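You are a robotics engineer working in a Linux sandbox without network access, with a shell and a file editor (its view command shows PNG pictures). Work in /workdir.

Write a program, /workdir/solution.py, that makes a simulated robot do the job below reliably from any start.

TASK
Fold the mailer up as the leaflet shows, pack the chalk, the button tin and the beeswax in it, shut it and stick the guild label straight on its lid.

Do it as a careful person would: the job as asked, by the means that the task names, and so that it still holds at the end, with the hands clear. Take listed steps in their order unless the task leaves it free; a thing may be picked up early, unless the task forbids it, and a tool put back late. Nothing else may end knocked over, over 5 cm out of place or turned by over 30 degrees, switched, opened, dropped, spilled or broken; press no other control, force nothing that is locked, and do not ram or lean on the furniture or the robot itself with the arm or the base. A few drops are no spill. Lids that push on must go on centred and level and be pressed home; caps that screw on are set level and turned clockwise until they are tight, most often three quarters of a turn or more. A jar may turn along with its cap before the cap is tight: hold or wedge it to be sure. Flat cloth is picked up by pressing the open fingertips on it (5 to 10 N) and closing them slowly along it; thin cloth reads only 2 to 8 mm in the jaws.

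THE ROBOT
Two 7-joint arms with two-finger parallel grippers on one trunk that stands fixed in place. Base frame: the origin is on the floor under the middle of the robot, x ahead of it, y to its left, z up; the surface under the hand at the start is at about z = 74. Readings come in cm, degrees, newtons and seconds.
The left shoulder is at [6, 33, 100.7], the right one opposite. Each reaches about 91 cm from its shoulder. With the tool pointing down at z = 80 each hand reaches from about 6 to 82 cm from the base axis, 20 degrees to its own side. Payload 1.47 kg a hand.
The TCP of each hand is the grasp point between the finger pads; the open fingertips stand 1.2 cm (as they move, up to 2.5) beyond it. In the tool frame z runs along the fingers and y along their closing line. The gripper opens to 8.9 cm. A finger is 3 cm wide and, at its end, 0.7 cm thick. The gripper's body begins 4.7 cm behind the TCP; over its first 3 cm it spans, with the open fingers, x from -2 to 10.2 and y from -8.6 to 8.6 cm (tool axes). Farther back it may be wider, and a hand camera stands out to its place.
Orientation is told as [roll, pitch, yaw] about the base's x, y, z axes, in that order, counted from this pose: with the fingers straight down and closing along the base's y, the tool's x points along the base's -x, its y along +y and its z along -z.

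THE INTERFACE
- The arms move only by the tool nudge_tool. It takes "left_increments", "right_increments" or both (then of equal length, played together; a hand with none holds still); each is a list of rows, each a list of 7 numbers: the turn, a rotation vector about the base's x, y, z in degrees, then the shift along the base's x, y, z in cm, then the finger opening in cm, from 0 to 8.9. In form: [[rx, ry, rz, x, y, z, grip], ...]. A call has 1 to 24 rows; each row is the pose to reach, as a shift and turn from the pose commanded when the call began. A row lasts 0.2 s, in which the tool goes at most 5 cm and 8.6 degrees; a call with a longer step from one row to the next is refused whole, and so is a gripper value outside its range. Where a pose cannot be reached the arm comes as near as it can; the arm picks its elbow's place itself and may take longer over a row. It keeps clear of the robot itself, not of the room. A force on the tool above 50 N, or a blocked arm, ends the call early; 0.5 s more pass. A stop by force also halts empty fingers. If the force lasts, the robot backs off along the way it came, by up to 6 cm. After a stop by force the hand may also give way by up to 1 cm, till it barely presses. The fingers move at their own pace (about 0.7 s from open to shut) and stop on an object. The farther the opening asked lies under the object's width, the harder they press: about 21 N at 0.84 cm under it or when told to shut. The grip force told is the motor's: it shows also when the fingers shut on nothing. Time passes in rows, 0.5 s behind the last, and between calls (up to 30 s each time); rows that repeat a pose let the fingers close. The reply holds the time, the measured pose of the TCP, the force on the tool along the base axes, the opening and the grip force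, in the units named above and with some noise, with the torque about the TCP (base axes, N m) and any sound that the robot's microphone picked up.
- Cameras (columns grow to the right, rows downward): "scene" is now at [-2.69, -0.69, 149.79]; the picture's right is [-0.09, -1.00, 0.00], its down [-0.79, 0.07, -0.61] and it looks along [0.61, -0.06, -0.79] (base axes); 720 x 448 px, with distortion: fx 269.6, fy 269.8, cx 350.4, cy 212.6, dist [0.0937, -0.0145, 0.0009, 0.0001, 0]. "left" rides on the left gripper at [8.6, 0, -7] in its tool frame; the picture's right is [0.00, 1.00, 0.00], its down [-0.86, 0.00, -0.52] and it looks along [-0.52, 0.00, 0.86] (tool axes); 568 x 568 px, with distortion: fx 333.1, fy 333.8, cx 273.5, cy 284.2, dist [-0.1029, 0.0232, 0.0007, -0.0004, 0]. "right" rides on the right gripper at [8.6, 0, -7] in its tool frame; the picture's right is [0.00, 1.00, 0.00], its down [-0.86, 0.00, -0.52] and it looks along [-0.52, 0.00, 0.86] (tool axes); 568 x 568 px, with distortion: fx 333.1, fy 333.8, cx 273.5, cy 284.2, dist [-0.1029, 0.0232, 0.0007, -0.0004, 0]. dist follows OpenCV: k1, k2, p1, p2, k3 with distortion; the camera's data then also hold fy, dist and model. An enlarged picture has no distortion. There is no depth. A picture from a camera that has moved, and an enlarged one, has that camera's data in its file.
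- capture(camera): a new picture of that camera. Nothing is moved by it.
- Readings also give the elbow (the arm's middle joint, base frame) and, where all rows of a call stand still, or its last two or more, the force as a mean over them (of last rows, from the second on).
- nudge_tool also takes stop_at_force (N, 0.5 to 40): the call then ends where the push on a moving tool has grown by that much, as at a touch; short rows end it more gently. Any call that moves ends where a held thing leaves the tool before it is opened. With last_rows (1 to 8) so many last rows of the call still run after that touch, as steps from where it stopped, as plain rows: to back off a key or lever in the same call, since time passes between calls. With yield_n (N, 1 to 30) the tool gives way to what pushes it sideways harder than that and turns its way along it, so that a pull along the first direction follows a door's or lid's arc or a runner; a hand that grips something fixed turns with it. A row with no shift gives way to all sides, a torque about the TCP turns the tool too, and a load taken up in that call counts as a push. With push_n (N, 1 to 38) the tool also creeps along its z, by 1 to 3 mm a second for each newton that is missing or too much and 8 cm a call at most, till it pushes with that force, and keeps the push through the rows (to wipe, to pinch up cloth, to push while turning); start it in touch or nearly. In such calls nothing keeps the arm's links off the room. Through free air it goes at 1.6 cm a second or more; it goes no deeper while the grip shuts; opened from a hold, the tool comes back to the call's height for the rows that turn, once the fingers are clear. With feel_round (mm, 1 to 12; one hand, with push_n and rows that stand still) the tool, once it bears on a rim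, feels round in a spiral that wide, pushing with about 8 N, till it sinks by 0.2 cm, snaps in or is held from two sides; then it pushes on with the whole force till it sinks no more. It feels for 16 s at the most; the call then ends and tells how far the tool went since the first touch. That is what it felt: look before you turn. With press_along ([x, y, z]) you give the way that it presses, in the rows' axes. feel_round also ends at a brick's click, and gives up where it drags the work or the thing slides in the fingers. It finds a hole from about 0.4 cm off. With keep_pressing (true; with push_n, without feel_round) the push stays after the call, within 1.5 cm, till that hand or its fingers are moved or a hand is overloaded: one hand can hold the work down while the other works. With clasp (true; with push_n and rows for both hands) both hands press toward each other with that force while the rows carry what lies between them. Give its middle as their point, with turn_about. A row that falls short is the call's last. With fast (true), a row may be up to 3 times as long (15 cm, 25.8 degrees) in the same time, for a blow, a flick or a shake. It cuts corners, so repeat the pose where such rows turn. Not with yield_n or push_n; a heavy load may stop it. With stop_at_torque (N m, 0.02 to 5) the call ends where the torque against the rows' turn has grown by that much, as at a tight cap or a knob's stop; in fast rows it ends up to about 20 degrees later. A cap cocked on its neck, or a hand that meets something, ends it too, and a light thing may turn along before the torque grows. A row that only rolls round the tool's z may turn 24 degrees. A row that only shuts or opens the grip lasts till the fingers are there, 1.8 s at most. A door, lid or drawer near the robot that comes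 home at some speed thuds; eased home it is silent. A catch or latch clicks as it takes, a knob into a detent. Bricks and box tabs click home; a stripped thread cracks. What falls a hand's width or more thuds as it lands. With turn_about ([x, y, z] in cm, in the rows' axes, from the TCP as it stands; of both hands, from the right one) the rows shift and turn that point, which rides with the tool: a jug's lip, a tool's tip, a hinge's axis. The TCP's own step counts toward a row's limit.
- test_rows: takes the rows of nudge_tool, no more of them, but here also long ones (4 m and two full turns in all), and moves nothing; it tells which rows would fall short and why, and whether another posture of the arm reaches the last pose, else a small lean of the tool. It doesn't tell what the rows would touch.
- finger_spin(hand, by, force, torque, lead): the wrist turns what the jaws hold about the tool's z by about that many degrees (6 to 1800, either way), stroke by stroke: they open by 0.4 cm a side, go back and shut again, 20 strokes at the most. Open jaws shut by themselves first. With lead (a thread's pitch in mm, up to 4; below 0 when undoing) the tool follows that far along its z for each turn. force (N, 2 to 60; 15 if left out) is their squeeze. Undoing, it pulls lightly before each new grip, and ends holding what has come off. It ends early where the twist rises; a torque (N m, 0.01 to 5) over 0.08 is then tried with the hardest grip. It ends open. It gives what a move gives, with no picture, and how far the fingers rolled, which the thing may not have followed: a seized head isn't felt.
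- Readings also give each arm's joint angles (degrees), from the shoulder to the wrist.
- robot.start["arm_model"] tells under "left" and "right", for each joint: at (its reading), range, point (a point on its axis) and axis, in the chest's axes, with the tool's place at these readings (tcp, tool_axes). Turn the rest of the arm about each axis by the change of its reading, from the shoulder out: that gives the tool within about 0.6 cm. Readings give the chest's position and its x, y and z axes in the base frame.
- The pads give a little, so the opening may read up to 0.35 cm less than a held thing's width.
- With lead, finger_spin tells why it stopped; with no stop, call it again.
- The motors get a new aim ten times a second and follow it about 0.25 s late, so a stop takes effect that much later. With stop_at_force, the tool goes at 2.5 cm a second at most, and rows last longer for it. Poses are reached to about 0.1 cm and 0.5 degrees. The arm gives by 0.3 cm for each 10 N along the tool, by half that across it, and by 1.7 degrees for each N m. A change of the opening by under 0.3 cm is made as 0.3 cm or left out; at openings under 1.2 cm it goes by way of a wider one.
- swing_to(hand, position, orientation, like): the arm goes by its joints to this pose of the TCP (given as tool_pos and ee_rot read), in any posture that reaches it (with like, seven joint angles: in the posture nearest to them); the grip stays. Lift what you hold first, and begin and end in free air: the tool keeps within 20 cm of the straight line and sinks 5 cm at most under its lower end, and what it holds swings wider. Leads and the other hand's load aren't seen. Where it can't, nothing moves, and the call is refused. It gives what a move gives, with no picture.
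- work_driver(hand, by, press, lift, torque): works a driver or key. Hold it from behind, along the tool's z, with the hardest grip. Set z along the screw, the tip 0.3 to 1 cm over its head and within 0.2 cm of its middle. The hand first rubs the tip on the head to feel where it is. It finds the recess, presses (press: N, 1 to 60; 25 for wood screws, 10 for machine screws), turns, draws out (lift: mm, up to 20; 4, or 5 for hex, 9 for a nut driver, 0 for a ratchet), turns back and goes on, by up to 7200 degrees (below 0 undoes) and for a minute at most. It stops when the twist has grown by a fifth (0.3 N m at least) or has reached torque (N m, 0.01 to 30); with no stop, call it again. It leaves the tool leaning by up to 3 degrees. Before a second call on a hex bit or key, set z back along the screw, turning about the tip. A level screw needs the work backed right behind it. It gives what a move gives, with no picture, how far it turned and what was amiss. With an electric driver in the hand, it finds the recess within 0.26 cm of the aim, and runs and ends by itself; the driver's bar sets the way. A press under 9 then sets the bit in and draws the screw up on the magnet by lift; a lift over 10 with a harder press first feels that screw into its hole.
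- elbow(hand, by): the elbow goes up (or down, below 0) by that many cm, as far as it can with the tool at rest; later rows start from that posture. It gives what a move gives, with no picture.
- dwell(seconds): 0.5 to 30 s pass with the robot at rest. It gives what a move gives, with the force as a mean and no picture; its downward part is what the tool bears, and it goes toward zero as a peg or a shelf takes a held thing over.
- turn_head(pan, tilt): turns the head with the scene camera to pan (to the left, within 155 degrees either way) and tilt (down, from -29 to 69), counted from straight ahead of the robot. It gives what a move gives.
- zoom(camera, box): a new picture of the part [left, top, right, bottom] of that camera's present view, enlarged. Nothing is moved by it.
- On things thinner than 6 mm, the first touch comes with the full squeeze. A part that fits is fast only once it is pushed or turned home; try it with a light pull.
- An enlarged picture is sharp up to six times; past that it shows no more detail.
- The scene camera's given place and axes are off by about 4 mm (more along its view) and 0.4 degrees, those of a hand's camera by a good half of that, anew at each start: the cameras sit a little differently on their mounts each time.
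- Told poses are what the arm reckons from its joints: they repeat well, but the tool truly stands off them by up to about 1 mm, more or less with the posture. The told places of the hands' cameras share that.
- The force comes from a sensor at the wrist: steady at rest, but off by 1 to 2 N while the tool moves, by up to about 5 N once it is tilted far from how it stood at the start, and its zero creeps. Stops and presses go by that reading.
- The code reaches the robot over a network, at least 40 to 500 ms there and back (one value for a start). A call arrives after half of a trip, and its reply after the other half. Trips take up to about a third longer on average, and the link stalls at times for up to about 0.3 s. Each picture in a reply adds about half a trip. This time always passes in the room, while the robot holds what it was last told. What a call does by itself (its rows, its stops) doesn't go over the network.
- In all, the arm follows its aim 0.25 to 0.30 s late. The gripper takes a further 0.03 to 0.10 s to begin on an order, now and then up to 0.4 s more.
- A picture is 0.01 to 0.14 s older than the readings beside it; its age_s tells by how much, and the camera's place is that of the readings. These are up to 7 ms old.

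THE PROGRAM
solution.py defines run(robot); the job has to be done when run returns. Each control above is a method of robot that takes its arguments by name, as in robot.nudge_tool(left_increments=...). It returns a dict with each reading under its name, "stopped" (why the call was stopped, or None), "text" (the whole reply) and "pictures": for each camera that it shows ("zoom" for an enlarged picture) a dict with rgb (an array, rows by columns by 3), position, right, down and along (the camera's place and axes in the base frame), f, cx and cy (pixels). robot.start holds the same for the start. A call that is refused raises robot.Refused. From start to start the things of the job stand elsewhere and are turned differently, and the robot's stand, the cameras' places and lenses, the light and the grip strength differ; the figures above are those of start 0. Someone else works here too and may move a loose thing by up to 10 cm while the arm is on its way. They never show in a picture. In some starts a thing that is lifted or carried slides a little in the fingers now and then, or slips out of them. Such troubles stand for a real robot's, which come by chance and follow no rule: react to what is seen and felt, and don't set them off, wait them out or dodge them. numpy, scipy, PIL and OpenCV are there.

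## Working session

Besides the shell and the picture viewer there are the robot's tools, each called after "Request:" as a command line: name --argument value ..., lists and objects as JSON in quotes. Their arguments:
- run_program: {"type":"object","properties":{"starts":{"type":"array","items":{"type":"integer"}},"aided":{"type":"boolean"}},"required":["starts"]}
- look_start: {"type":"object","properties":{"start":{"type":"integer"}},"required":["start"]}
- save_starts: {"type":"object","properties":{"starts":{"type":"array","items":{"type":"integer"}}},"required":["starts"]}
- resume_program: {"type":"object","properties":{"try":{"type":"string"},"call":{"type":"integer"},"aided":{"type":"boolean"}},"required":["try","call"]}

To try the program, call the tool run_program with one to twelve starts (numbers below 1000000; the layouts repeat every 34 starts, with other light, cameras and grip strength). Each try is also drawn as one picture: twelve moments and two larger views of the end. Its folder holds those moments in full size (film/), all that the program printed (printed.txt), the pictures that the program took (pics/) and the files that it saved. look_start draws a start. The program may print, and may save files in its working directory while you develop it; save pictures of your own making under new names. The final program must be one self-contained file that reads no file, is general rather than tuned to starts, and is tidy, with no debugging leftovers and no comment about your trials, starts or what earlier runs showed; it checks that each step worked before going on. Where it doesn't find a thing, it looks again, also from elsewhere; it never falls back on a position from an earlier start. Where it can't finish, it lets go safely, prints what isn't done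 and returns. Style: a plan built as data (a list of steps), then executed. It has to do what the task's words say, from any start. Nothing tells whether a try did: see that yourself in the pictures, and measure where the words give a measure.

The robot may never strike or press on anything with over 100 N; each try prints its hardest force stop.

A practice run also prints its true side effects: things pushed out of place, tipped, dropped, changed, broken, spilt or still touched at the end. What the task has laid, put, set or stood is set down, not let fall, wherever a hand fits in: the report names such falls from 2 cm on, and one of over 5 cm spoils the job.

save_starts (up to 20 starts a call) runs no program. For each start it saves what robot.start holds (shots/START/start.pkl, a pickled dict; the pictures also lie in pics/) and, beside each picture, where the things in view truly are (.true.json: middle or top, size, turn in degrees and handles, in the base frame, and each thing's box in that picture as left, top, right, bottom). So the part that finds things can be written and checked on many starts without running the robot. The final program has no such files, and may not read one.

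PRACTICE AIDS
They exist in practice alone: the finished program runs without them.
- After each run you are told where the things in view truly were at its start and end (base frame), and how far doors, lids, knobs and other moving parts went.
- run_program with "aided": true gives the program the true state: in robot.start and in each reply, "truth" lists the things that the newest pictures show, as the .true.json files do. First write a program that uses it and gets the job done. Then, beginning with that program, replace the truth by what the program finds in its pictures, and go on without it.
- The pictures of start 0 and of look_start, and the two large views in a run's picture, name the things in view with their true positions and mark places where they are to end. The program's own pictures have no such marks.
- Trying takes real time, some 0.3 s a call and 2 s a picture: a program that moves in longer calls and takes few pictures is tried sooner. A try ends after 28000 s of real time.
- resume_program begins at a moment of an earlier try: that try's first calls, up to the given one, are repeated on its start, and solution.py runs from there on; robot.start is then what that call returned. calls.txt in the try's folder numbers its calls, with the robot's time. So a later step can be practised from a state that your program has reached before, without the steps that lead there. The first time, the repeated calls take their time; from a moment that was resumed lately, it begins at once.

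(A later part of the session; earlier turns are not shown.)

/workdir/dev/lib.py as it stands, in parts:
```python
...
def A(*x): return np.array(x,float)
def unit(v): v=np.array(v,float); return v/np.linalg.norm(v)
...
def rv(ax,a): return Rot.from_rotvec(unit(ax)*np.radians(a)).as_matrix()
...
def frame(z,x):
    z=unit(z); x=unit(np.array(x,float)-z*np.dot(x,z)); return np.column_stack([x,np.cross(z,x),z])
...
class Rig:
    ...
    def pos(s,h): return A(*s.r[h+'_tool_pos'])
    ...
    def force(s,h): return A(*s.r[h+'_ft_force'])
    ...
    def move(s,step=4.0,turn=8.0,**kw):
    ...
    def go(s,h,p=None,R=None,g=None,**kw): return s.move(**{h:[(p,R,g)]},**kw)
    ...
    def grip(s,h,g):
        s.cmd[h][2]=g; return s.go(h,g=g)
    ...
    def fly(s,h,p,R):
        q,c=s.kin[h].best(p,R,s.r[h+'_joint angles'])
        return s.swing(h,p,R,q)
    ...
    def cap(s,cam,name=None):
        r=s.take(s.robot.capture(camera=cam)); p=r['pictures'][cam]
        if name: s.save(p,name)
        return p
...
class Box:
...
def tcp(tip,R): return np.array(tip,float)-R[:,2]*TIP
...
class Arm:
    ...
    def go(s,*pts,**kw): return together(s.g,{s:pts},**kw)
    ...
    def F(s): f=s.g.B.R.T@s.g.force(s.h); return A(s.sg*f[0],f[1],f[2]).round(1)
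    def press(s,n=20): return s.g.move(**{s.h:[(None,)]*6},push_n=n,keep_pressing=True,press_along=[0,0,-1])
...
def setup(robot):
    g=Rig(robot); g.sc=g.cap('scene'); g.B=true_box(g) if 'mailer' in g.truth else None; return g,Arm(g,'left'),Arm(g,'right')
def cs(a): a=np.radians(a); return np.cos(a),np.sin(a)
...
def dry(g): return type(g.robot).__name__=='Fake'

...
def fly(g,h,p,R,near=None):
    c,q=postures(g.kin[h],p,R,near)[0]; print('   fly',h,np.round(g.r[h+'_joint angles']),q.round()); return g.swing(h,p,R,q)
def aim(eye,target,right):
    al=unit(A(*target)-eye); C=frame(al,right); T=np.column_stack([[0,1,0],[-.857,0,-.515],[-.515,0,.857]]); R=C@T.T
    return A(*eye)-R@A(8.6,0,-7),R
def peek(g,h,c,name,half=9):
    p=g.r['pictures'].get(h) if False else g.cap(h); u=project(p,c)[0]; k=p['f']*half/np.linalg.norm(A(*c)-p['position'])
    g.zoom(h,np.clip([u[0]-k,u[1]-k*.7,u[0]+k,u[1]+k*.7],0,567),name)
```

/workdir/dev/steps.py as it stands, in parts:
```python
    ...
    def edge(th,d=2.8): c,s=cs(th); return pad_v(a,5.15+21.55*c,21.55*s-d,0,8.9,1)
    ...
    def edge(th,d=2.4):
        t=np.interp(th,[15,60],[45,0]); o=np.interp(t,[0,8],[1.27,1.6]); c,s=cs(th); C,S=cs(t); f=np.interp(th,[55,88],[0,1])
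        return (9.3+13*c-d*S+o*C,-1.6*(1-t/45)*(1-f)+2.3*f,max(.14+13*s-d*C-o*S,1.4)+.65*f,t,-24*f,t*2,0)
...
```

```bash
cd /workdir; cat > dev/e20.py <<'EOF'
def run(robot):
    g,L,R=setup(robot); c=A(55.4,-39.6,81.6); F=Box(c,-74); g.B=Box((46.1,1.6),-89.4); g.carry=True
    if dry(g): fly(g,'right',*edge(F,-8,18,30,3,1)[:2]); g.move(right=[edge(F,-1.9,7.6,30,3,1)])
    def lab(tag): t=g.truth.get('guild label',{}); print(tag,(F.R.T@g.force('right')).round(1),g.r['right_width'],t.get('centre'),t.get('foot_top_z'),t.get('tilt'),g.truth.get('label feeder',{}).get('centre'))
    def at(p,r=.9,G=0,v=-1,z=7.58): return edge(F,v-r*cs(p)[0],z+r*cs(p)[1],p,G)
    lab('free')
    g.move(right=[at(30,G=G) for G in (2,1,0,0,0)]); lab('shut')
    for p in (20,15,10,5,2,0):
        g.move(right=[at(p+3),at(p)]); lab(f'{p}'); g.move(right=[at(p,1.3)]); lab(f'  pull'); g.move(right=[at(p)])
    peek(g,'left',c,'b0')
    for r in (1.5,1.8,2.2): g.move(right=[at(0,r)],step=.3); lab(f'r {r}')
    for z in (7.9,8.3,8.8,9.5,10.5): g.move(right=[at(0,2,z=z)],step=.3); lab(f'z {z}')
    peek(g,'left',c+A(0,0,3),'c'); print(np.round(g.r['right_joint angles']))
EOF
dev/mk dev/steps.py dev/e20.py; dev/dry 46 1.7 -90 | grep -v None
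```

```text
ok
   fly right [ -54.   41.   89.  101.  -41.   80. -137.] [ -4.   5. -45. 158. -75. -57. 111.]
    #8 t=12 rJOINT(6, 0) rREACH(0.3,)
    #9 t=13 rJOINT(6, 0)
    #10 t=14 rJOINT(6, 0)
    #11 t=15 rREACH(0.8,) rJOINT(6, 0)
    #12 t=16 rREACH(0.2,) rJOINT(6, 0)
    #13 t=16 rJOINT(6, 0)
    #14 t=18 rREACH(0.4,) rJOINT(6, 0)
    #15 t=18 rJOINT(6, 0)
    #16 t=19 rJOINT(6, 0)
    #17 t=20 rJOINT(6, 0) rREACH(0.2,)
    #18 t=21 rJOINT(6, 0)
    #19 t=22 rJOINT(6, 0)
    #20 t=23 rJOINT(6, 0)
    #21 t=24 rJOINT(6, 0)
    #22 t=25 rJOINT(6, 0)
    #25 t=27 rJOINT(6, 0)
    #26 t=28 rJOINT(6, 0)
    #27 t=29 rJOINT(6, 0)
    #28 t=30 rJOINT(6, 0)
    #29 t=31 rJOINT(6, 0)
    #30 t=32 rJOINT(6, 1)
    #31 t=34 rJOINT(6, 1)
    #32 t=35 rJOINT(6, 1)
[-47.  58.  11. 143. -56. -94.  68.]
time 36 calls 34
```

Request:
resume_program --try "044_start36" --call 193 --aided true

```text
start 36: the program ran to its end; ended at 395 s after 32 calls; force stops 0; side effects: none; picture: runs/048_start36/film.png
truly, at the start (base frame, cm): mailer middle [52.9, 1.6, 74.1], turned -90.0 degrees; chalk middle [74.9, 25.7, 74.8], turned -118.0 degrees; mailer inside top [53.3, 1.6, 74.3], turned -90.0 degrees; button tin middle [59.6, 41.2, 74.8], turned 105.0 degrees; beeswax middle [65.1, 22.5, 74.8], turned -157.0 degrees; guild label middle [55.4, -39.6, 81.6], turned -74.0 degrees; mailer right front ear middle [44.7, -9.6, 74.1], turned to -0.0 degrees (shut 90.0, open 0.0); mailer right outer wall middle [52.8, -10.8, 74.1], turned to -0.0 degrees (shut 90.0, open 0.0); mailer right wall top middle [52.7, -14.2, 74.1], turned to -0.0 degrees (shut 90.0, open 0.0); mailer right inner wall middle [52.7, -17.5, 74.1], turned to -0.0 degrees (shut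 90.0, open 0.0); mailer front wall middle [44.7, 1.6, 74.1], turned to 0.0 degrees (shut 90.0, open 0.0); mailer right back ear middle [60.8, -9.7, 74.1], turned to 0.0 degrees (shut 90.0, open 0.0); mailer left inner wall middle [53.0, 20.7, 74.1], turned to -0.0 degrees (shut 90.0, open 0.0); mailer left wall top middle [53.0, 17.4, 74.1], turned to -0.0 degrees (shut 90.0, open 0.0); mailer left front ear middle [44.9, 12.9, 74.1], turned to -0.0 degrees (shut 90.0, open 0.0); mailer back wall middle [61.1, 1.5, 74.1], turned to -0.0 degrees (shut 90.0, open 0.0)
truly, at the end (base frame, cm): beeswax middle [65.1, 22.5, 74.8], turned -157.0 degrees; guild label middle [54.4, -39.9, 81.5], turned -75.0 degrees; label feeder middle [59.5, -38.5, 77.7], turned -75.0 degrees; mailer right wall top middle [46.2, -7.4, 80.3], turned to 90.0 degrees (shut 90.0, open 0.0); mailer right outer wall middle [46.2, -7.7, 77.2], turned to 89.5 degrees (shut 90.0, open 0.0); mailer right inner wall middle [46.2, -7.0, 77.3], turned to 89.3 degrees (shut 90.0, open 0.0); mailer lid middle [46.1, 1.6, 80.1], turned to 90.8 degrees (shut 90.0, open 0.0); mailer front wall middle [40.9, 1.6, 77.2], turned to 89.2 degrees (shut 90.0, open 0.0); mailer left wall top middle [46.0, 10.7, 80.2], turned to 92.9 degrees (shut 90.0, open 0.0); mailer left inner wall middle [46.0, 10.3, 77.2], turned to 86.4 degrees (shut 90.0, open 0.0); mailer left outer wall middle [46.0, 11.0, 77.2], turned to 89.6 degrees (shut 90.0, open 0.0)
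truly, parts that move: mailer right front ear turns from 90 (shut) to 0 (open) degrees: -0 at the start, -0 to -0 on the way, -0 at the end; mailer right outer wall turns from 90 (shut) to 0 (open) degrees: -0 at the start, -0 to 89.5 on the way, 89.5 at the end; mailer right wall top turns from 90 (shut) to 0 (open) degrees: -0 at the start, -0 to 90 on the way, 90 at the end; mailer right inner wall turns from 90 (shut) to 0 (open) degrees: -0 at the start, -0 to 89.3 on the way, 89.3 at the end; mailer front wall turns from 90 (shut) to 0 (open) degrees: 0 at the start, 0 to 89.2 on the way, 89.2 at the end; mailer right back ear turns from 90 (shut) to 0 (open) degrees: 0 at the start, 0 to 0 on the way, 0 at the end; mailer left inner wall turns from 90 (shut) to 0 (open) degrees: -0 at the start, -0 to 86.4 on the way, 86.4 at the end; mailer left wall top turns from 90 (shut) to 0 (open) degrees: -0 at the start, -0 to 92.9 on the way, 92.9 at the end
free [-1.   1.4  0.2] 2.96 [55.4, -39.6, 81.6] [81.5, 81.6] 0 [60.5, -38.1, 77.7]
shut [-1.2 -0.5  2.1] 0.04 [55.5, -39.5, 82.0] [81.5, 82.6] 0 [60.5, -38.1, 77.7]
20 [-0.9 -0.1  2.6] 0.04 [55.4, -39.6, 81.9] [81.5, 82.2] 0 [60.5, -38.1, 77.7]
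  pull [0.5 8.2 0.4] 0.04 [55.4, -39.6, 81.9] [81.5, 82.3] 0 [60.5, -38.1, 77.7]
15 [-1.9 -1.1  1.8] 0.04 [55.4, -39.6, 81.8] [81.5, 82.1] 0 [60.5, -38.1, 77.7]
  pull [0.1 7.9 0.2] 0.04 [55.4, -39.6, 81.8] [81.5, 82.1] 0 [60.5, -38.1, 77.7]
10 [-1.5  0.1  0.6] 0.04 [55.4, -39.6, 81.7] [81.5, 81.9] 0 [60.5, -38.1, 77.7]
  pull [1.1 8.6 0.1] 0.04 [55.4, -39.6, 81.7] [81.5, 81.9] 0 [60.5, -38.1, 77.7]
5 [-0.2  1.5  0.4] 0.04 [55.4, -39.6, 81.6] [81.5, 81.7] 0 [60.5, -38.1, 77.7]
  pull [1.5 8.8 0.1] 0.04 [55.4, -39.6, 81.6] [81.5, 81.8] 0 [60.5, -38.1, 77.7]
2 [-1.9 -0.3 -0.1] 0.04 [55.4, -39.6, 81.6] [81.5, 81.7] 0 [60.5, -38.1, 77.7]
  pull [0.5 8.8 0.1] 0.04 [55.4, -39.6, 81.6] [81.5, 81.7] 0 [60.5, -38.1, 77.7]
0 [-1.2 -0.5  0.8] 0.04 [55.4, -39.6, 81.5] [81.5, 81.6] 0 [60.5, -38.1, 77.7]
  pull [0.2 8.7 0.2] 0.04 [55.4, -39.6, 81.6] [81.5, 81.6] 0 [60.5, -38.1, 77.7]
r 1.5 [ 0.  13.9  0. ] 0.04 [55.4, -39.6, 81.6] [81.5, 81.6] 0 [60.5, -38.1, 77.7]
r 1.8 [ 0.8 16.7  0.1] 0.04 [55.2, -39.6, 81.6] [81.5, 81.6] 0 [60.3, -38.2, 77.7]
r 2.2 [-0.5 15.3 -0.2] 0.04 [54.7, -39.8, 81.6] [81.5, 81.6] 0 [59.8, -38.4, 77.7]
z 7.9 [-1.   8.3 -0.7] 0.04 [54.7, -39.8, 81.6] [81.5, 81.6] 0 [59.8, -38.4, 77.7]
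z 8.3 [-0.7  8.6 -5.6] 0.08 [54.6, -39.8, 81.6] [81.5, 81.7] 0 [59.8, -38.4, 77.7]
z 8.8 [-1.3  7.2 -7. ] 0.2 [54.6, -39.8, 81.9] [81.7, 82.2] 1 [59.6, -38.5, 77.8]
   >> stopped in row 3 (right hand): the held thing left the tool; the commanded 
z 9.5 [-0.2  0.7  1.9] 0.0 [54.8, -39.7, 82.4] [81.5, 83.3] 0 [59.5, -38.5, 77.7]
z 10.5 [-0.8  2.   0. ] 0.0 [54.4, -39.9, 81.5] [81.5, 81.6] 0 [59.5, -38.5, 77.7]
[-72.  66.  29. 146. -64. -76.  55.]
```

```bash
cd /workdir; cat > dev/e20.py <<'EOF'
def run(robot):
    g,L,R=setup(robot); c=A(55.4,-39.6,81.6); F=Box(c,-74); g.B=Box((46.1,1.6),-89.4); g.carry=True
    def lab(tag): t=g.truth.get('guild label',{}); f=g.truth.get('label feeder',{}); print(tag,(F.R.T@g.force('right')).round(1),g.r['right_width'],t.get('foot_top_z'),t.get('tilt'),f.get('centre'),f.get('tilt'))
    def at(p,r=.9,G=0,v=-1,z=7.58): return edge(F,v-r*cs(p)[0],z+r*cs(p)[1],p,G)
    g.move(right=[at(30,.6,G=G) for G in (3,2,1,0,0,0)]); lab('shut')
    for i,z in enumerate((.4,.8,1.2,2,3,4,4.4,4.8,5.2,5.6,6,6.4,6.8,7.4)):
        g.move(right=[at(30,.6,z=7.58+z)],step=.2); lab(f'z {z}')
        if 5<=i<=12: peek(g,'left',c+A(0,0,z),f'b{i:02d}',7)
EOF
dev/mk dev/steps.py dev/e20.py
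```

```text
ok
```

Request:
resume_program --try "044_start36" --call 193 --aided true

```text
start 36: the program ran to its end; ended at 389 s after 32 calls; force stops 0; side effects: swap label feed tipped; swap label is still touched; picture: runs/049_start36/film.png
truly, at the start (base frame, cm): mailer middle [52.9, 1.6, 74.1], turned -90.0 degrees; chalk middle [74.9, 25.7, 74.8], turned -118.0 degrees; mailer inside top [53.3, 1.6, 74.3], turned -90.0 degrees; button tin middle [59.6, 41.2, 74.8], turned 105.0 degrees; beeswax middle [65.1, 22.5, 74.8], turned -157.0 degrees; guild label middle [55.4, -39.6, 81.6], turned -74.0 degrees; mailer right front ear middle [44.7, -9.6, 74.1], turned to -0.0 degrees (shut 90.0, open 0.0); mailer right outer wall middle [52.8, -10.8, 74.1], turned to -0.0 degrees (shut 90.0, open 0.0); mailer right wall top middle [52.7, -14.2, 74.1], turned to -0.0 degrees (shut 90.0, open 0.0); mailer right inner wall middle [52.7, -17.5, 74.1], turned to -0.0 degrees (shut 90.0, open 0.0); mailer front wall middle [44.7, 1.6, 74.1], turned to 0.0 degrees (shut 90.0, open 0.0); mailer right back ear middle [60.8, -9.7, 74.1], turned to 0.0 degrees (shut 90.0, open 0.0); mailer left inner wall middle [53.0, 20.7, 74.1], turned to -0.0 degrees (shut 90.0, open 0.0); mailer left wall top middle [53.0, 17.4, 74.1], turned to -0.0 degrees (shut 90.0, open 0.0); mailer left front ear middle [44.9, 12.9, 74.1], turned to -0.0 degrees (shut 90.0, open 0.0); mailer back wall middle [61.1, 1.5, 74.1], turned to -0.0 degrees (shut 90.0, open 0.0)
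truly, at the end (base frame, cm): button tin middle [59.6, 41.2, 74.8], turned 105.0 degrees; beeswax middle [65.1, 22.5, 74.8], turned -157.0 degrees; guild label middle [55.1, -39.7, 87.2], turned -74.0 degrees; label feeder middle [55.8, -39.5, 80.9], turned -75.0 degrees; mailer right wall top middle [46.2, -7.4, 80.3], turned to 90.0 degrees (shut 90.0, open 0.0); mailer right outer wall middle [46.2, -7.7, 77.2], turned to 89.5 degrees (shut 90.0, open 0.0); mailer right inner wall middle [46.2, -7.0, 77.3], turned to 89.3 degrees (shut 90.0, open 0.0); mailer lid middle [46.1, 1.6, 80.1], turned to 90.8 degrees (shut 90.0, open 0.0); mailer front wall middle [40.9, 1.6, 77.2], turned to 89.2 degrees (shut 90.0, open 0.0); mailer left wall top middle [46.0, 10.7, 80.2], turned to 92.9 degrees (shut 90.0, open 0.0); mailer left inner wall middle [46.0, 10.3, 77.2], turned to 86.4 degrees (shut 90.0, open 0.0); mailer left outer wall middle [46.0, 11.0, 77.2], turned to 89.6 degrees (shut 90.0, open 0.0)
truly, parts that move: mailer right front ear turns from 90 (shut) to 0 (open) degrees: -0 at the start, -0 to -0 on the way, -0 at the end; mailer right outer wall turns from 90 (shut) to 0 (open) degrees: -0 at the start, -0 to 89.5 on the way, 89.5 at the end; mailer right wall top turns from 90 (shut) to 0 (open) degrees: -0 at the start, -0 to 90 on the way, 90 at the end; mailer right inner wall turns from 90 (shut) to 0 (open) degrees: -0 at the start, -0 to 89.3 on the way, 89.3 at the end; mailer front wall turns from 90 (shut) to 0 (open) degrees: 0 at the start, 0 to 89.2 on the way, 89.2 at the end; mailer right back ear turns from 90 (shut) to 0 (open) degrees: 0 at the start, 0 to 0 on the way, 0 at the end; mailer left inner wall turns from 90 (shut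) to 0 (open) degrees: -0 at the start, -0 to 86.4 on the way, 86.4 at the end; mailer left wall top turns from 90 (shut) to 0 (open) degrees: -0 at the start, -0 to 92.9 on the way, 92.9 at the end
shut [-1.   2.5  1.4] 0.04 [81.5, 82.6] 0 [60.5, -38.1, 77.7] 0
z 0.4 [ 1.1  3.  -6.2] 0.04 [81.5, 82.6] 0 [60.5, -38.1, 77.7] 0
z 0.8 [ -0.9   4.2 -11.4] 0.04 [81.7, 82.9] 1 [60.6, -38.1, 77.9] 1
z 1.2 [  0.2   8.3 -14. ] 0.04 [81.9, 83.2] 3 [60.6, -38.1, 78.0] 3
z 2 [ -0.5   7.4 -14.6] 0.04 [82.5, 84.0] 7 [60.2, -38.1, 78.4] 7
z 3 [ -0.7   5.6 -13.4] 0.04 [83.1, 85.0] 12 [59.8, -38.2, 78.9] 12
z 4 [ -0.6   5.8 -14.4] 0.04 [83.6, 85.9] 17 [59.2, -38.3, 79.3] 17
z 4.4 [ -1.3   2.8 -13.4] 0.04 [83.9, 86.3] 20 [59.0, -38.4, 79.5] 20
z 4.8 [ -0.9   5.5 -14.8] 0.04 [84.1, 86.7] 22 [58.8, -38.5, 79.7] 22
z 5.2 [ -1.1   5.2 -15.3] 0.04 [84.3, 87.2] 25 [58.4, -38.6, 79.9] 25
z 5.6 [ -1.4   4.7 -15. ] 0.04 [84.5, 87.5] 28 [58.2, -38.6, 80.1] 28
z 6 [ -1.5   4.7 -15.1] 0.04 [84.7, 87.9] 32 [57.8, -38.8, 80.3] 32
z 6.4 [ -1.2   4.5 -16.2] 0.04 [84.9, 88.3] 35 [57.4, -38.9, 80.5] 35
z 6.8 [ -1.2   3.3 -16.7] 0.04 [85.0, 88.7] 40 [56.9, -39.1, 80.7] 40
z 7.4 [ -0.7   4.2 -19. ] 0.04 [85.1, 89.3] 49 [55.8, -39.5, 80.9] 49
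```

```bash
cd /workdir; python3 - <<'EOF'
import cv2,numpy as np
ims=[]
for f in ('b05','b08','b10','b12'):
    im=cv2.imread(f'/workdir/runs/049_start36/{f}.png')[::-1,::-1]; h,w=im.shape[:2]
    im=im[int(h*.15):int(h*.85),int(w*.1):int(w*.9)]; im=cv2.resize(im,(480,420),interpolation=cv2.INTER_CUBIC); ims.append(np.clip(im*1.25,0,255).astype(np.uint8))
cv2.imwrite('/tmp/s.png',np.hstack(ims))
EOF
ls runs/044_start36/film; grep -n "" runs/044_start36/calls.txt | tail -9
```

```text
00_350s.png
01_350s.png
02_350s.png
03_350s.png
04_350s.png
05_350s.png
06_369s.png
07_369s.png
08_369s.png
09_369s.png
10_378s.png
11_378s.png
204:204 373.6 s zoom
205:205 375.4 s nudge_tool
206:206 375.5 s capture
207:207 375.7 s zoom
208:208 377.6 s nudge_tool
209:209 377.8 s capture
210:210 377.9 s zoom
211:211 378.2 s zoom
212:212 378.4 s capture
```

View /tmp/s.png

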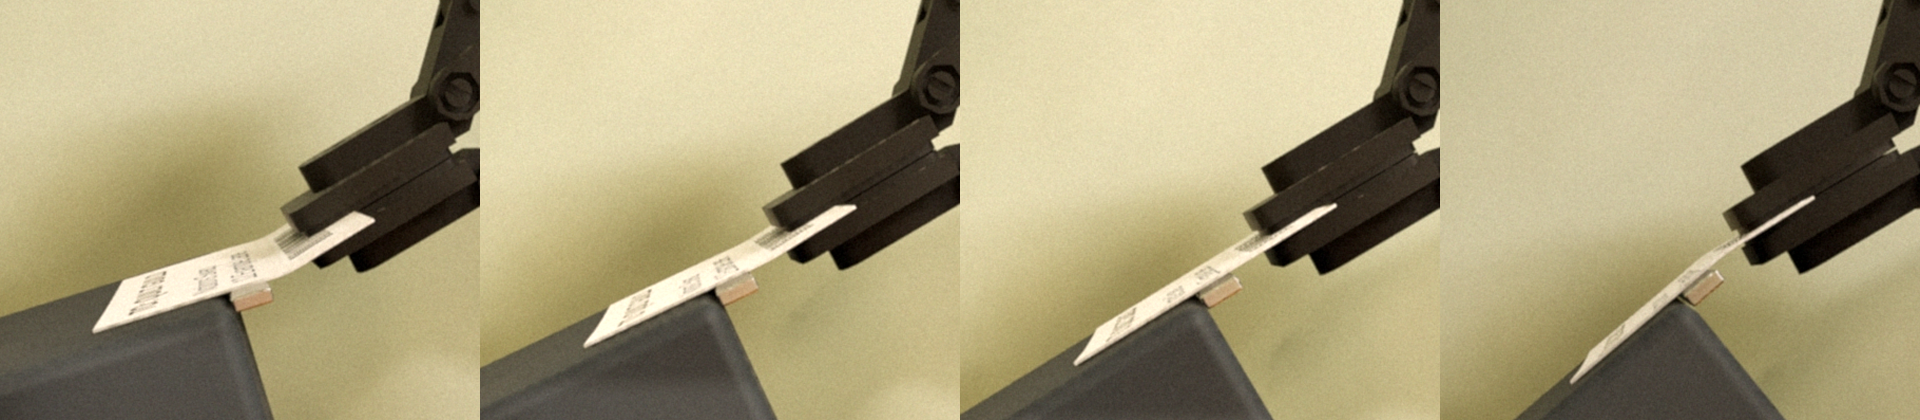

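```bash
cd /workdir; cat > dev/e20.py <<'EOF'
def run(robot):
    g,L,R=setup(robot); c=A(55.4,-39.6,81.6); F=Box(c,-74); g.B=Box((46.1,1.6),-89.4); g.carry=True
    def lab(tag): t=g.truth.get('guild label',{}); f=g.truth.get('label feeder',{}); print(tag,(F.R.T@g.force('right')).round(1),g.r['right_width'],t.get('foot_top_z'),t.get('tilt'),f.get('centre'),f.get('tilt'))
    def at(p,r=.6,G=0,v=0,z=0): return edge(F,v-1-r*cs(p)[0],z+7.58+r*cs(p)[1],p,G)
    g.move(right=[at(30,G=G) for G in (3,2,1,0,0,0)]); lab('shut')
    for d in (1.2,2,3):
        g.move(right=[at(30,v=-.3*d,z=d)]*2,step=4.9); lab(f'tug {d}')
        if np.linalg.norm(g.force('right'))<4: break
        g.move(right=[at(30,v=-.3*d)],step=.3); lab('back')
    peek(g,'left',c,'b',7)
EOF
dev/mk dev/steps.py dev/e20.py
```

```text
ok
```

Request:
resume_program --try "044_start36" --call 193 --aided true

```text
start 36: the program ran to its end; ended at 379 s after 10 calls; force stops 0; side effects: swap label is still touched; picture: runs/050_start36/film.png
truly, at the start (base frame, cm): mailer middle [52.9, 1.6, 74.1], turned -90.0 degrees; chalk middle [74.9, 25.7, 74.8], turned -118.0 degrees; mailer inside top [53.3, 1.6, 74.3], turned -90.0 degrees; button tin middle [59.6, 41.2, 74.8], turned 105.0 degrees; beeswax middle [65.1, 22.5, 74.8], turned -157.0 degrees; guild label middle [55.4, -39.6, 81.6], turned -74.0 degrees; mailer right front ear middle [44.7, -9.6, 74.1], turned to -0.0 degrees (shut 90.0, open 0.0); mailer right outer wall middle [52.8, -10.8, 74.1], turned to -0.0 degrees (shut 90.0, open 0.0); mailer right wall top middle [52.7, -14.2, 74.1], turned to -0.0 degrees (shut 90.0, open 0.0); mailer right inner wall middle [52.7, -17.5, 74.1], turned to -0.0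 degrees (shut 90.0, open 0.0); mailer front wall middle [44.7, 1.6, 74.1], turned to 0.0 degrees (shut 90.0, open 0.0); mailer right back ear middle [60.8, -9.7, 74.1], turned to 0.0 degrees (shut 90.0, open 0.0); mailer left inner wall middle [53.0, 20.7, 74.1], turned to -0.0 degrees (shut 90.0, open 0.0); mailer left wall top middle [53.0, 17.4, 74.1], turned to -0.0 degrees (shut 90.0, open 0.0); mailer left front ear middle [44.9, 12.9, 74.1], turned to -0.0 degrees (shut 90.0, open 0.0); mailer back wall middle [61.1, 1.5, 74.1], turned to -0.0 degrees (shut 90.0, open 0.0)
truly, at the end (base frame, cm): chalk middle [74.9, 25.7, 74.8], turned -118.0 degrees; beeswax middle [65.1, 22.5, 74.8], turned -157.0 degrees; guild label middle [54.3, -40.0, 82.1], turned -74.0 degrees; label feeder middle [59.2, -38.6, 77.8], turned -74.0 degrees; mailer right wall top middle [46.2, -7.4, 80.3], turned to 90.0 degrees (shut 90.0, open 0.0); mailer right outer wall middle [46.2, -7.7, 77.2], turned to 89.5 degrees (shut 90.0, open 0.0); mailer right inner wall middle [46.2, -7.0, 77.3], turned to 89.3 degrees (shut 90.0, open 0.0); mailer lid middle [46.1, 1.6, 80.1], turned to 90.8 degrees (shut 90.0, open 0.0); mailer front wall middle [40.9, 1.6, 77.2], turned to 89.2 degrees (shut 90.0, open 0.0); mailer left wall top middle [46.0, 10.7, 80.2], turned to 92.9 degrees (shut 90.0, open 0.0); mailer left inner wall middle [46.0, 10.3, 77.2], turned to 86.4 degrees (shut 90.0, open 0.0); mailer left outer wall middle [46.0, 11.0, 77.2], turned to 89.6 degrees (shut 90.0, open 0.0)
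truly, parts that move: mailer right front ear turns from 90 (shut) to 0 (open) degrees: -0 at the start, -0 to -0 on the way, -0 at the end; mailer right outer wall turns from 90 (shut) to 0 (open) degrees: -0 at the start, -0 to 89.5 on the way, 89.5 at the end; mailer right wall top turns from 90 (shut) to 0 (open) degrees: -0 at the start, -0 to 90 on the way, 90 at the end; mailer right inner wall turns from 90 (shut) to 0 (open) degrees: -0 at the start, -0 to 89.3 on the way, 89.3 at the end; mailer front wall turns from 90 (shut) to 0 (open) degrees: 0 at the start, 0 to 89.2 on the way, 89.2 at the end; mailer right back ear turns from 90 (shut) to 0 (open) degrees: 0 at the start, 0 to 0 on the way, 0 at the end; mailer left inner wall turns from 90 (shut) to 0 (open) degrees: -0 at the start, -0 to 86.4 on the way, 86.4 at the end; mailer left wall top turns from 90 (shut) to 0 (open) degrees: -0 at the start, -0 to 92.9 on the way, 92.9 at the end
shut [-0.6  1.9  2.5] 0.04 [81.5, 82.6] 0 [60.5, -38.1, 77.7] 0
tug 1.2 [  0.5   7.8 -13.7] 0.04 [81.7, 82.9] 1 [60.1, -38.1, 77.9] 1
back [-4.2 -2.3 -0.1] 0.04 [81.5, 82.6] 0 [60.0, -38.2, 77.7] 0
tug 2 [ -0.8   6.  -13.2] 0.04 [82.4, 83.9] 6 [59.6, -38.3, 78.4] 6
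back [-1.9 -8.9 -0.1] 0.04 [81.5, 82.6] 0 [59.6, -38.4, 77.7] 0
tug 3 [ -1.   6. -14.] 0.04 [83.2, 85.3] 14 [58.6, -38.5, 79.0] 14
back [-1.7 -8.  -3.4] 0.04 [81.6, 82.7] 0 [59.2, -38.6, 77.8] 0
```

```bash
cd /workdir; cat > dev/e20.py <<'EOF'
def run(robot):
    g,L,R=setup(robot); c=A(55.4,-39.6,81.6); F=Box(c,-74); g.B=Box((46.1,1.6),-89.4); g.carry=True
    def lab(tag): t=g.truth.get('guild label',{}); f=g.truth.get('label feeder',{}); print(tag,(F.R.T@g.force('right')).round(1),g.r['right_width'],t.get('centre'),t.get('foot_top_z'),t.get('tilt'),f.get('centre'),f.get('tilt'))
    def at(p,r=.5,G=0,v=0,z=0): return edge(F,v-1-r*cs(p)[0],z+7.58+r*cs(p)[1],p,G)
    g.move(right=[at(30,1.2,3,z=-.4),at(4,.6,3)]); lab('level'); peek(g,'left',c,'a',7)
    for G in (1.5,.8,.4,0): g.move(right=[at(4,G=G,z=.12)]*2); lab(f'G {G}')
    for v,z in ((-.2,.2),(-.4,.4),(-.6,.6),(-1,.9),(-1.5,1.3)):
        g.move(right=[at(4,v=v,z=z)],step=.3); lab(f'pull {v}')
    peek(g,'left',c,'b',7)
EOF
dev/mk dev/steps.py dev/e20.py
```

```text
ok
```

Request:
resume_program --try "044_start36" --call 193 --aided true

```text
start 36: the program ran to its end; ended at 379 s after 15 calls; force stops 0; side effects: swap label is still touched; picture: runs/051_start36/film.png
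truly, at the start (base frame, cm): mailer middle [52.9, 1.6, 74.1], turned -90.0 degrees; chalk middle [74.9, 25.7, 74.8], turned -118.0 degrees; mailer inside top [53.3, 1.6, 74.3], turned -90.0 degrees; button tin middle [59.6, 41.2, 74.8], turned 105.0 degrees; beeswax middle [65.1, 22.5, 74.8], turned -157.0 degrees; guild label middle [55.4, -39.6, 81.6], turned -74.0 degrees; mailer right front ear middle [44.7, -9.6, 74.1], turned to -0.0 degrees (shut 90.0, open 0.0); mailer right outer wall middle [52.8, -10.8, 74.1], turned to -0.0 degrees (shut 90.0, open 0.0); mailer right wall top middle [52.7, -14.2, 74.1], turned to -0.0 degrees (shut 90.0, open 0.0); mailer right inner wall middle [52.7, -17.5, 74.1], turned to -0.0 degrees (shut 90.0, open 0.0); mailer front wall middle [44.7, 1.6, 74.1], turned to 0.0 degrees (shut 90.0, open 0.0); mailer right back ear middle [60.8, -9.7, 74.1], turned to 0.0 degrees (shut 90.0, open 0.0); mailer left inner wall middle [53.0, 20.7, 74.1], turned to -0.0 degrees (shut 90.0, open 0.0); mailer left wall top middle [53.0, 17.4, 74.1], turned to -0.0 degrees (shut 90.0, open 0.0); mailer left front ear middle [44.9, 12.9, 74.1], turned to -0.0 degrees (shut 90.0, open 0.0); mailer back wall middle [61.1, 1.5, 74.1], turned to -0.0 degrees (shut 90.0, open 0.0)
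truly, at the end (base frame, cm): button tin middle [59.6, 41.2, 74.8], turned 105.0 degrees; beeswax middle [65.1, 22.5, 74.8], turned -157.0 degrees; guild label middle [54.2, -39.9, 82.3], turned -74.0 degrees; label feeder middle [59.0, -38.6, 78.1], turned -74.0 degrees; mailer right wall top middle [46.2, -7.4, 80.3], turned to 90.0 degrees (shut 90.0, open 0.0); mailer right outer wall middle [46.2, -7.7, 77.2], turned to 89.5 degrees (shut 90.0, open 0.0); mailer right inner wall middle [46.2, -7.0, 77.3], turned to 89.3 degrees (shut 90.0, open 0.0); mailer lid middle [46.1, 1.6, 80.1], turned to 90.8 degrees (shut 90.0, open 0.0); mailer front wall middle [40.9, 1.6, 77.2], turned to 89.2 degrees (shut 90.0, open 0.0); mailer left wall top middle [46.0, 10.7, 80.2], turned to 92.9 degrees (shut 90.0, open 0.0); mailer left inner wall middle [46.0, 10.3, 77.2], turned to 86.4 degrees (shut 90.0, open 0.0); mailer left outer wall middle [46.0, 11.0, 77.2], turned to 89.6 degrees (shut 90.0, open 0.0)
truly, parts that move: mailer right front ear turns from 90 (shut) to 0 (open) degrees: -0 at the start, -0 to -0 on the way, -0 at the end; mailer right outer wall turns from 90 (shut) to 0 (open) degrees: -0 at the start, -0 to 89.5 on the way, 89.5 at the end; mailer right wall top turns from 90 (shut) to 0 (open) degrees: -0 at the start, -0 to 90 on the way, 90 at the end; mailer right inner wall turns from 90 (shut) to 0 (open) degrees: -0 at the start, -0 to 89.3 on the way, 89.3 at the end; mailer front wall turns from 90 (shut) to 0 (open) degrees: 0 at the start, 0 to 89.2 on the way, 89.2 at the end; mailer right back ear turns from 90 (shut) to 0 (open) degrees: 0 at the start, 0 to 0 on the way, 0 at the end; mailer left inner wall turns from 90 (shut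) to 0 (open) degrees: -0 at the start, -0 to 86.4 on the way, 86.4 at the end; mailer left wall top turns from 90 (shut) to 0 (open) degrees: -0 at the start, -0 to 92.9 on the way, 92.9 at the end
level [-0.5  1.7 -0.2] 2.96 [55.4, -39.6, 81.6] [81.5, 81.6] 0 [60.5, -38.1, 77.7] 0
G 1.5 [-0.7  1.9  0.1] 1.48 [55.4, -39.6, 81.6] [81.5, 81.6] 0 [60.5, -38.1, 77.7] 0
G 0.8 [-1.   2.  -0.1] 0.76 [55.4, -39.6, 81.6] [81.5, 81.6] 0 [60.5, -38.1, 77.7] 0
G 0.4 [-0.8  1.9  0.2] 0.32 [55.4, -39.6, 81.6] [81.5, 81.7] 0 [60.5, -38.1, 77.7] 0
G 0 [-1.8  1.4  0.1] 0.04 [55.4, -39.6, 81.6] [81.5, 81.7] 0 [60.5, -38.1, 77.7] 0
pull -0.2 [ 0.   7.  -1.6] 0.04 [55.4, -39.6, 81.6] [81.5, 81.8] 0 [60.5, -38.1, 77.7] 0
pull -0.4 [ 0.4  8.8 -6.4] 0.04 [55.3, -39.6, 81.7] [81.5, 81.8] 0 [60.4, -38.2, 77.7] 0
pull -0.6 [-0.9  8.6 -6.7] 0.04 [55.0, -39.7, 81.7] [81.5, 81.8] 0 [60.1, -38.2, 77.7] 0
pull -1 [ -1.    7.5 -13.4] 0.04 [54.6, -39.8, 81.9] [81.7, 82.1] 2 [59.6, -38.4, 77.9] 2
pull -1.5 [ -0.9   7.4 -13.9] 0.04 [54.2, -39.9, 82.3] [82.0, 82.5] 4 [59.0, -38.6, 78.1] 4
```

```bash
cd /workdir; cat > dev/e20.py <<'EOF'
def run(robot):
    g,L,R=setup(robot); c=A(55.4,-39.6,81.6); F=Box(c,-74); g.B=Box((46.1,1.6),-89.4); g.carry=True
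    def lab(tag): t=g.truth.get('guild label',{}); f=g.truth.get('label feeder',{}); print(tag,(F.R.T@g.force('right')).round(1),g.r['right_width'],t.get('centre'),t.get('foot_top_z'),t.get('tilt'),f.get('centre'),f.get('tilt'))
    def at(p,r=.5,G=0,v=0,z=0): return edge(F,v-1-r*cs(p)[0],z+7.58+r*cs(p)[1],p,G,u=-3.5)
    g.move(right=[at(30,.6,3)]); g.move(right=[at(30,G=G) for G in (2,1,0,0)]); lab('shut')
    for v,z in ((0,.4),(-.1,.8),(-.2,1.3),(-.3,2)):
        g.move(right=[at(30,v=v,z=z)],step=.3); lab(f'pull {z}')
    peek(g,'left',c,'b',7)
    if np.linalg.norm(g.force('right'))<4: return
    g.move(right=[at(30)],step=.3); lab('back')
    for d in (.3,.6,.9,1.2):
        g.move(right=[at(30,v=d*.87,z=-d*.5)],step=.3); lab(f'push {d}')
    g.move(right=[at(30)],step=.3); lab('back'); g.move(right=[at(30,z=1,v=-.3)],step=.3); lab('pull')
EOF
dev/mk dev/steps.py dev/e20.py
```

```text
ok
```

Request:
resume_program --try "044_start36" --call 193 --aided true

```text
start 36: the program ran to its end; ended at 384 s after 16 calls; force stops 0; side effects: swap label is still touched; picture: runs/052_start36/film.png
truly, at the start (base frame, cm): mailer middle [52.9, 1.6, 74.1], turned -90.0 degrees; chalk middle [74.9, 25.7, 74.8], turned -118.0 degrees; mailer inside top [53.3, 1.6, 74.3], turned -90.0 degrees; button tin middle [59.6, 41.2, 74.8], turned 105.0 degrees; beeswax middle [65.1, 22.5, 74.8], turned -157.0 degrees; guild label middle [55.4, -39.6, 81.6], turned -74.0 degrees; mailer right front ear middle [44.7, -9.6, 74.1], turned to -0.0 degrees (shut 90.0, open 0.0); mailer right outer wall middle [52.8, -10.8, 74.1], turned to -0.0 degrees (shut 90.0, open 0.0); mailer right wall top middle [52.7, -14.2, 74.1], turned to -0.0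 degrees (shut 90.0, open 0.0); mailer right inner wall middle [52.7, -17.5, 74.1], turned to -0.0 degrees (shut 90.0, open 0.0); mailer front wall middle [44.7, 1.6, 74.1], turned to 0.0 degrees (shut 90.0, open 0.0); mailer right back ear middle [60.8, -9.7, 74.1], turned to 0.0 degrees (shut 90.0, open 0.0); mailer left inner wall middle [53.0, 20.7, 74.1], turned to -0.0 degrees (shut 90.0, open 0.0); mailer left wall top middle [53.0, 17.4, 74.1], turned to -0.0 degrees (shut 90.0, open 0.0); mailer left front ear middle [44.9, 12.9, 74.1], turned to -0.0 degrees (shut 90.0, open 0.0); mailer back wall middle [61.1, 1.5, 74.1], turned to -0.0 degrees (shut 90.0, open 0.0)
truly, at the end (base frame, cm): chalk middle [74.9, 25.7, 74.8], turned -118.0 degrees; beeswax middle [65.1, 22.5, 74.8], turned -157.0 degrees; guild label middle [55.4, -39.5, 82.3], turned -74.0 degrees; label feeder middle [60.3, -38.1, 77.9], turned -74.0 degrees; mailer right wall top middle [46.2, -7.4, 80.3], turned to 90.0 degrees (shut 90.0, open 0.0); mailer right outer wall middle [46.2, -7.7, 77.2], turned to 89.5 degrees (shut 90.0, open 0.0); mailer right inner wall middle [46.2, -7.0, 77.3], turned to 89.3 degrees (shut 90.0, open 0.0); mailer lid middle [46.1, 1.6, 80.1], turned to 90.8 degrees (shut 90.0, open 0.0); mailer front wall middle [40.9, 1.6, 77.2], turned to 89.2 degrees (shut 90.0, open 0.0); mailer left wall top middle [46.0, 10.7, 80.2], turned to 92.9 degrees (shut 90.0, open 0.0); mailer left inner wall middle [46.0, 10.3, 77.2], turned to 86.4 degrees (shut 90.0, open 0.0); mailer left outer wall middle [46.0, 11.0, 77.2], turned to 89.6 degrees (shut 90.0, open 0.0)
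truly, parts that move: mailer right front ear turns from 90 (shut) to 0 (open) degrees: -0 at the start, -0 to -0 on the way, -0 at the end; mailer right outer wall turns from 90 (shut) to 0 (open) degrees: -0 at the start, -0 to 89.5 on the way, 89.5 at the end; mailer right wall top turns from 90 (shut) to 0 (open) degrees: -0 at the start, -0 to 90 on the way, 90 at the end; mailer right inner wall turns from 90 (shut) to 0 (open) degrees: -0 at the start, -0 to 89.3 on the way, 89.3 at the end; mailer front wall turns from 90 (shut) to 0 (open) degrees: 0 at the start, 0 to 89.2 on the way, 89.2 at the end; mailer right back ear turns from 90 (shut) to 0 (open) degrees: 0 at the start, 0 to 0 on the way, 0 at the end; mailer left inner wall turns from 90 (shut) to 0 (open) degrees: -0 at the start, -0 to 86.4 on the way, 86.4 at the end; mailer left wall top turns from 90 (shut) to 0 (open) degrees: -0 at the start, -0 to 92.9 on the way, 92.9 at the end
shut [-0.   1.   2.1] 0.04 [55.5, -39.6, 82.0] [81.5, 82.6] 0 [60.5, -38.1, 77.7] 0
pull 0.4 [ 1.5  3.5 -5.1] 0.04 [55.5, -39.6, 82.1] [81.5, 82.6] 0 [60.5, -38.1, 77.7] 0
pull 0.8 [  1.2   6.7 -12.5] 0.04 [55.5, -39.5, 82.1] [81.5, 82.7] 0 [60.4, -38.1, 77.8] 0
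pull 1.3 [  1.1   7.8 -13.9] 0.04 [55.5, -39.5, 82.5] [81.8, 83.1] 2 [60.3, -38.1, 78.0] 2
pull 2 [  1.2   6.1 -12.8] 0.04 [55.3, -39.4, 83.1] [82.3, 83.8] 6 [59.9, -38.1, 78.3] 6
back [ -3.9 -11.6   1.6] 0.04 [55.0, -39.6, 82.1] [81.5, 82.6] 0 [60.0, -38.1, 77.7] 0
push 0.3 [-1.5 -9.3  2.4] 0.04 [55.4, -39.6, 82.0] [81.5, 82.6] 0 [60.4, -38.1, 77.7] 0
push 0.6 [ -4.8 -16.5   7.7] 0.04 [55.4, -39.6, 82.0] [81.5, 82.6] 0 [60.4, -38.1, 77.7] 0
push 0.9 [ -2.8 -14.8   8.7] 0.04 [55.7, -39.5, 82.0] [81.5, 82.6] 0 [60.7, -38.1, 77.7] 0
push 1.2 [ -3.  -13.6   9.7] 0.04 [56.0, -39.5, 82.0] [81.5, 82.6] 0 [61.0, -38.1, 77.7] 0
back [ 0.9 10.8 -3.6] 0.04 [56.0, -39.5, 82.0] [81.5, 82.6] 0 [61.0, -38.1, 77.7] 0
pull [  0.7   7.1 -13.1] 0.04 [55.4, -39.5, 82.4] [81.7, 83.0] 2 [60.3, -38.1, 77.9] 2
```

```bash
cd /workdir; cat > dev/e20.py <<'EOF'
def run(robot):
    g,L,R=setup(robot); c=A(55.4,-39.6,81.6); F=Box(c,-74); g.B=Box((46.1,1.6),-89.4); g.carry=True
    if dry(g): fly(g,'right',*edge(F,-8,18,30,3,1)[:2]); g.move(right=[edge(F,-1.9,7.6,30,3,1)]); fly(g,'left',*aim(F(-26,1,13),F(0,-1,8),F.d(0,1,0)))
    def lab(tag): t=g.truth.get('guild label',{}); f=g.truth.get('label feeder',{}); print(tag,(F.R.T@g.force('right')).round(1),g.r['right_width'],t.get('centre'),t.get('foot_top_z'),t.get('tilt'),f.get('centre'),f.get('tilt'))
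    def at(p,r=.5,G=0,v=0,z=0): return edge(F,v-1-r*cs(p)[0],z+7.58+r*cs(p)[1],p,G)
    d=unit(F(-3,5.5,0)-A(6,33,74)); Rl=frame(d*cs(32)[0]+A(0,0,-cs(32)[1]),(0,0,1))
    g.grip('left',0); fly(g,'left',tcp(F(-3,5.5,14),Rl),Rl); g.go('left',tcp(F(-3,5.5,9.2),Rl)); L.press(25); print('L',g.force('left'),g.pos('left'))
    g.move(right=[at(30,G=G) for G in (3,2,1,0,0)]); lab('shut')
    for d in (.4,.7,.9,1.1,1.3,1.5,1.7,1.9,2.2):
        g.move(right=[at(30,v=-d*.8,z=d*.6)],step=.2); lab(f'pull {d}')
        if d>.8 and np.linalg.norm(g.force('right'))<5: break
    g.cap('left','b')
EOF
dev/mk dev/steps.py dev/e20.py; dev/dry 46 1.7 -90 | grep -v None
```

```text
ok
   fly right [ -54.   41.   89.  101.  -41.   80. -137.] [ -4.   5. -45. 158. -75. -57. 111.]
   fly left [  75.  -27.  -63.  121.  -25.   74. -158.] [51. 38. -1. 90. 73. 23. 90.]
   fly left [51. 38. -1. 90. 73. 23. 90.] [52. 60.  0. 68.  3. -6. -3.]
L [0. 0. 0.] [ 58.57231976 -33.56965103  84.4983022 ]
time 23 calls 13
```

Request:
resume_program --try "044_start36" --call 193 --aided true

```text
start 36: the program ran to its end; ended at 385 s after 16 calls; force stops 0; side effects: swap label feed is still touched; swap label is still touched; picture: runs/053_start36/film.png
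truly, at the start (base frame, cm): mailer middle [52.9, 1.6, 74.1], turned -90.0 degrees; chalk middle [74.9, 25.7, 74.8], turned -118.0 degrees; mailer inside top [53.3, 1.6, 74.3], turned -90.0 degrees; button tin middle [59.6, 41.2, 74.8], turned 105.0 degrees; beeswax middle [65.1, 22.5, 74.8], turned -157.0 degrees; guild label middle [55.4, -39.6, 81.6], turned -74.0 degrees; mailer right front ear middle [44.7, -9.6, 74.1], turned to -0.0 degrees (shut 90.0, open 0.0); mailer right outer wall middle [52.8, -10.8, 74.1], turned to -0.0 degrees (shut 90.0, open 0.0); mailer right wall top middle [52.7, -14.2, 74.1], turned to -0.0 degrees (shut 90.0, open 0.0); mailer right inner wall middle [52.7, -17.5, 74.1], turned to -0.0 degrees (shut 90.0, open 0.0); mailer front wall middle [44.7, 1.6, 74.1], turned to 0.0 degrees (shut 90.0, open 0.0); mailer right back ear middle [60.8, -9.7, 74.1], turned to 0.0 degrees (shut 90.0, open 0.0); mailer left inner wall middle [53.0, 20.7, 74.1], turned to -0.0 degrees (shut 90.0, open 0.0); mailer left wall top middle [53.0, 17.4, 74.1], turned to -0.0 degrees (shut 90.0, open 0.0); mailer left front ear middle [44.9, 12.9, 74.1], turned to -0.0 degrees (shut 90.0, open 0.0); mailer back wall middle [61.1, 1.5, 74.1], turned to -0.0 degrees (shut 90.0, open 0.0)
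truly, at the end (base frame, cm): chalk middle [74.9, 25.7, 74.8], turned -118.0 degrees; button tin middle [59.6, 41.2, 74.8], turned 105.0 degrees; guild label middle [54.9, -39.8, 82.1], turned -76.0 degrees; label feeder middle [59.9, -38.5, 77.7], turned -76.0 degrees; mailer right wall top middle [46.2, -7.4, 80.3], turned to 90.0 degrees (shut 90.0, open 0.0); mailer right outer wall middle [46.2, -7.7, 77.2], turned to 89.5 degrees (shut 90.0, open 0.0); mailer lid middle [46.1, 1.6, 80.1], turned to 90.8 degrees (shut 90.0, open 0.0); mailer front wall middle [40.9, 1.6, 77.2], turned to 89.2 degrees (shut 90.0, open 0.0)
truly, parts that move: mailer right front ear turns from 90 (shut) to 0 (open) degrees: -0 at the start, -0 to -0 on the way, -0 at the end; mailer right outer wall turns from 90 (shut) to 0 (open) degrees: -0 at the start, -0 to 89.5 on the way, 89.5 at the end; mailer right wall top turns from 90 (shut) to 0 (open) degrees: -0 at the start, -0 to 90 on the way, 90 at the end; mailer right inner wall turns from 90 (shut) to 0 (open) degrees: -0 at the start, -0 to 89.3 on the way, 89.3 at the end; mailer front wall turns from 90 (shut) to 0 (open) degrees: 0 at the start, 0 to 89.2 on the way, 89.2 at the end; mailer right back ear turns from 90 (shut) to 0 (open) degrees: 0 at the start, 0 to 0 on the way, 0 at the end; mailer left inner wall turns from 90 (shut) to 0 (open) degrees: -0 at the start, -0 to 86.4 on the way, 86.4 at the end; mailer left wall top turns from 90 (shut) to 0 (open) degrees: -0 at the start, -0 to 92.9 on the way, 92.9 at the end
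   fly left [50. 38.  1. 90. 71. 22. 91.] [52. 60. -0. 67.  5. -6. -5.]
L [-7.4  9.7 21.1] [ 58.65 -33.61  84.03]
shut [-3.1  0.5  2.1] 0.04 [55.5, -39.6, 81.9] [81.3, 82.6] 0 [60.5, -38.1, 77.7] 0
pull 0.4 [-1.9  8.7 -4.9] 0.04 [55.5, -39.6, 81.8] [80.9, 82.6] 0 [60.5, -38.1, 77.7] 0
pull 0.7 [ 0.1 13.2 -8. ] 0.04 [55.5, -39.6, 81.8] [81.0, 82.6] 0 [60.5, -38.2, 77.7] 0
pull 0.9 [  1.4  19.  -11.6] 0.04 [55.5, -39.6, 81.8] [81.0, 82.6] 0 [60.5, -38.2, 77.7] 0
pull 1.1 [  1.6  21.  -13.1] 0.04 [55.5, -39.6, 81.8] [81.0, 82.6] 0 [60.5, -38.2, 77.7] 0
pull 1.3 [  2.   21.1 -15.8] 0.04 [55.3, -39.7, 82.1] [81.5, 82.6] 0 [60.3, -38.3, 77.7] 0
pull 1.5 [  2.   22.  -16.6] 0.04 [55.3, -39.7, 82.1] [81.5, 82.6] 0 [60.3, -38.3, 77.7] 0
pull 1.7 [  2.7  19.5 -17.2] 0.04 [55.1, -39.7, 82.1] [81.5, 82.6] 0 [60.1, -38.4, 77.7] 0
pull 1.9 [  1.2  19.2 -18.4] 0.04 [55.1, -39.7, 82.1] [81.5, 82.6] 0 [60.1, -38.4, 77.7] 0
pull 2.2 [  1.4  19.9 -20.1] 0.08 [54.9, -39.8, 82.1] [81.5, 82.7] 0 [59.9, -38.5, 77.7] 0
```

```bash
cd /workdir; cat > dev/e20.py <<'EOF'
def run(robot):
    g,L,R=setup(robot); c=A(55.4,-39.6,81.6); F=Box(c,-74); g.B=Box((46.1,1.6),-89.4); g.carry=True
    def lab(tag): t=g.truth.get('guild label',{}); f=g.truth.get('label feeder',{}); print(tag,(F.R.T@g.force('right')).round(1),(F.R.T@g.r['right_wrist_torque']).round(2),g.r['right_width'],t.get('centre'),t.get('foot_top_z'),t.get('tilt'),f.get('centre'),f.get('tilt'))
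    def at(p,r=-.28,G=0,v=0,z=0): return edge(F,v-1-r*cs(p)[0],z+7.58+r*cs(p)[1],p,G)
    def off(): return np.linalg.norm(g.force('right'))<4 and g.r['right_width']>.01
    g.move(right=[at(30,1.2,3,z=-.4),at(4,.6,3),at(4,G=1)]); lab('level')
    g.move(right=[at(4,G=0,z=.03)]*3); lab('shut'); peek(g,'left',c,'a',5)
    for v,z in ((-.2,.2),(-.4,.5),(-.5,.9)):
        g.move(right=[at(4,v=v,z=z)],step=.3); lab(f'pull {v}')
    peek(g,'left',c,'b',5)
    if off(): return
    p,Q,_=at(4,v=-.4,z=.1); tip=p+Q[:,2]*2.45
    for ax in ((0,1,0),(0,0,1)):
        for a in (5,10,16,0):
            T=rv(F.d(*ax),a)@Q; g.go('right',tcp(tip,T),T,turn=2); lab(f'{ax} {a}')
    g.move(right=[at(4,v=-.8,z=.9)],step=.3); lab('pull')
EOF
dev/mk dev/steps.py dev/e20.py
```

```text
ok
```

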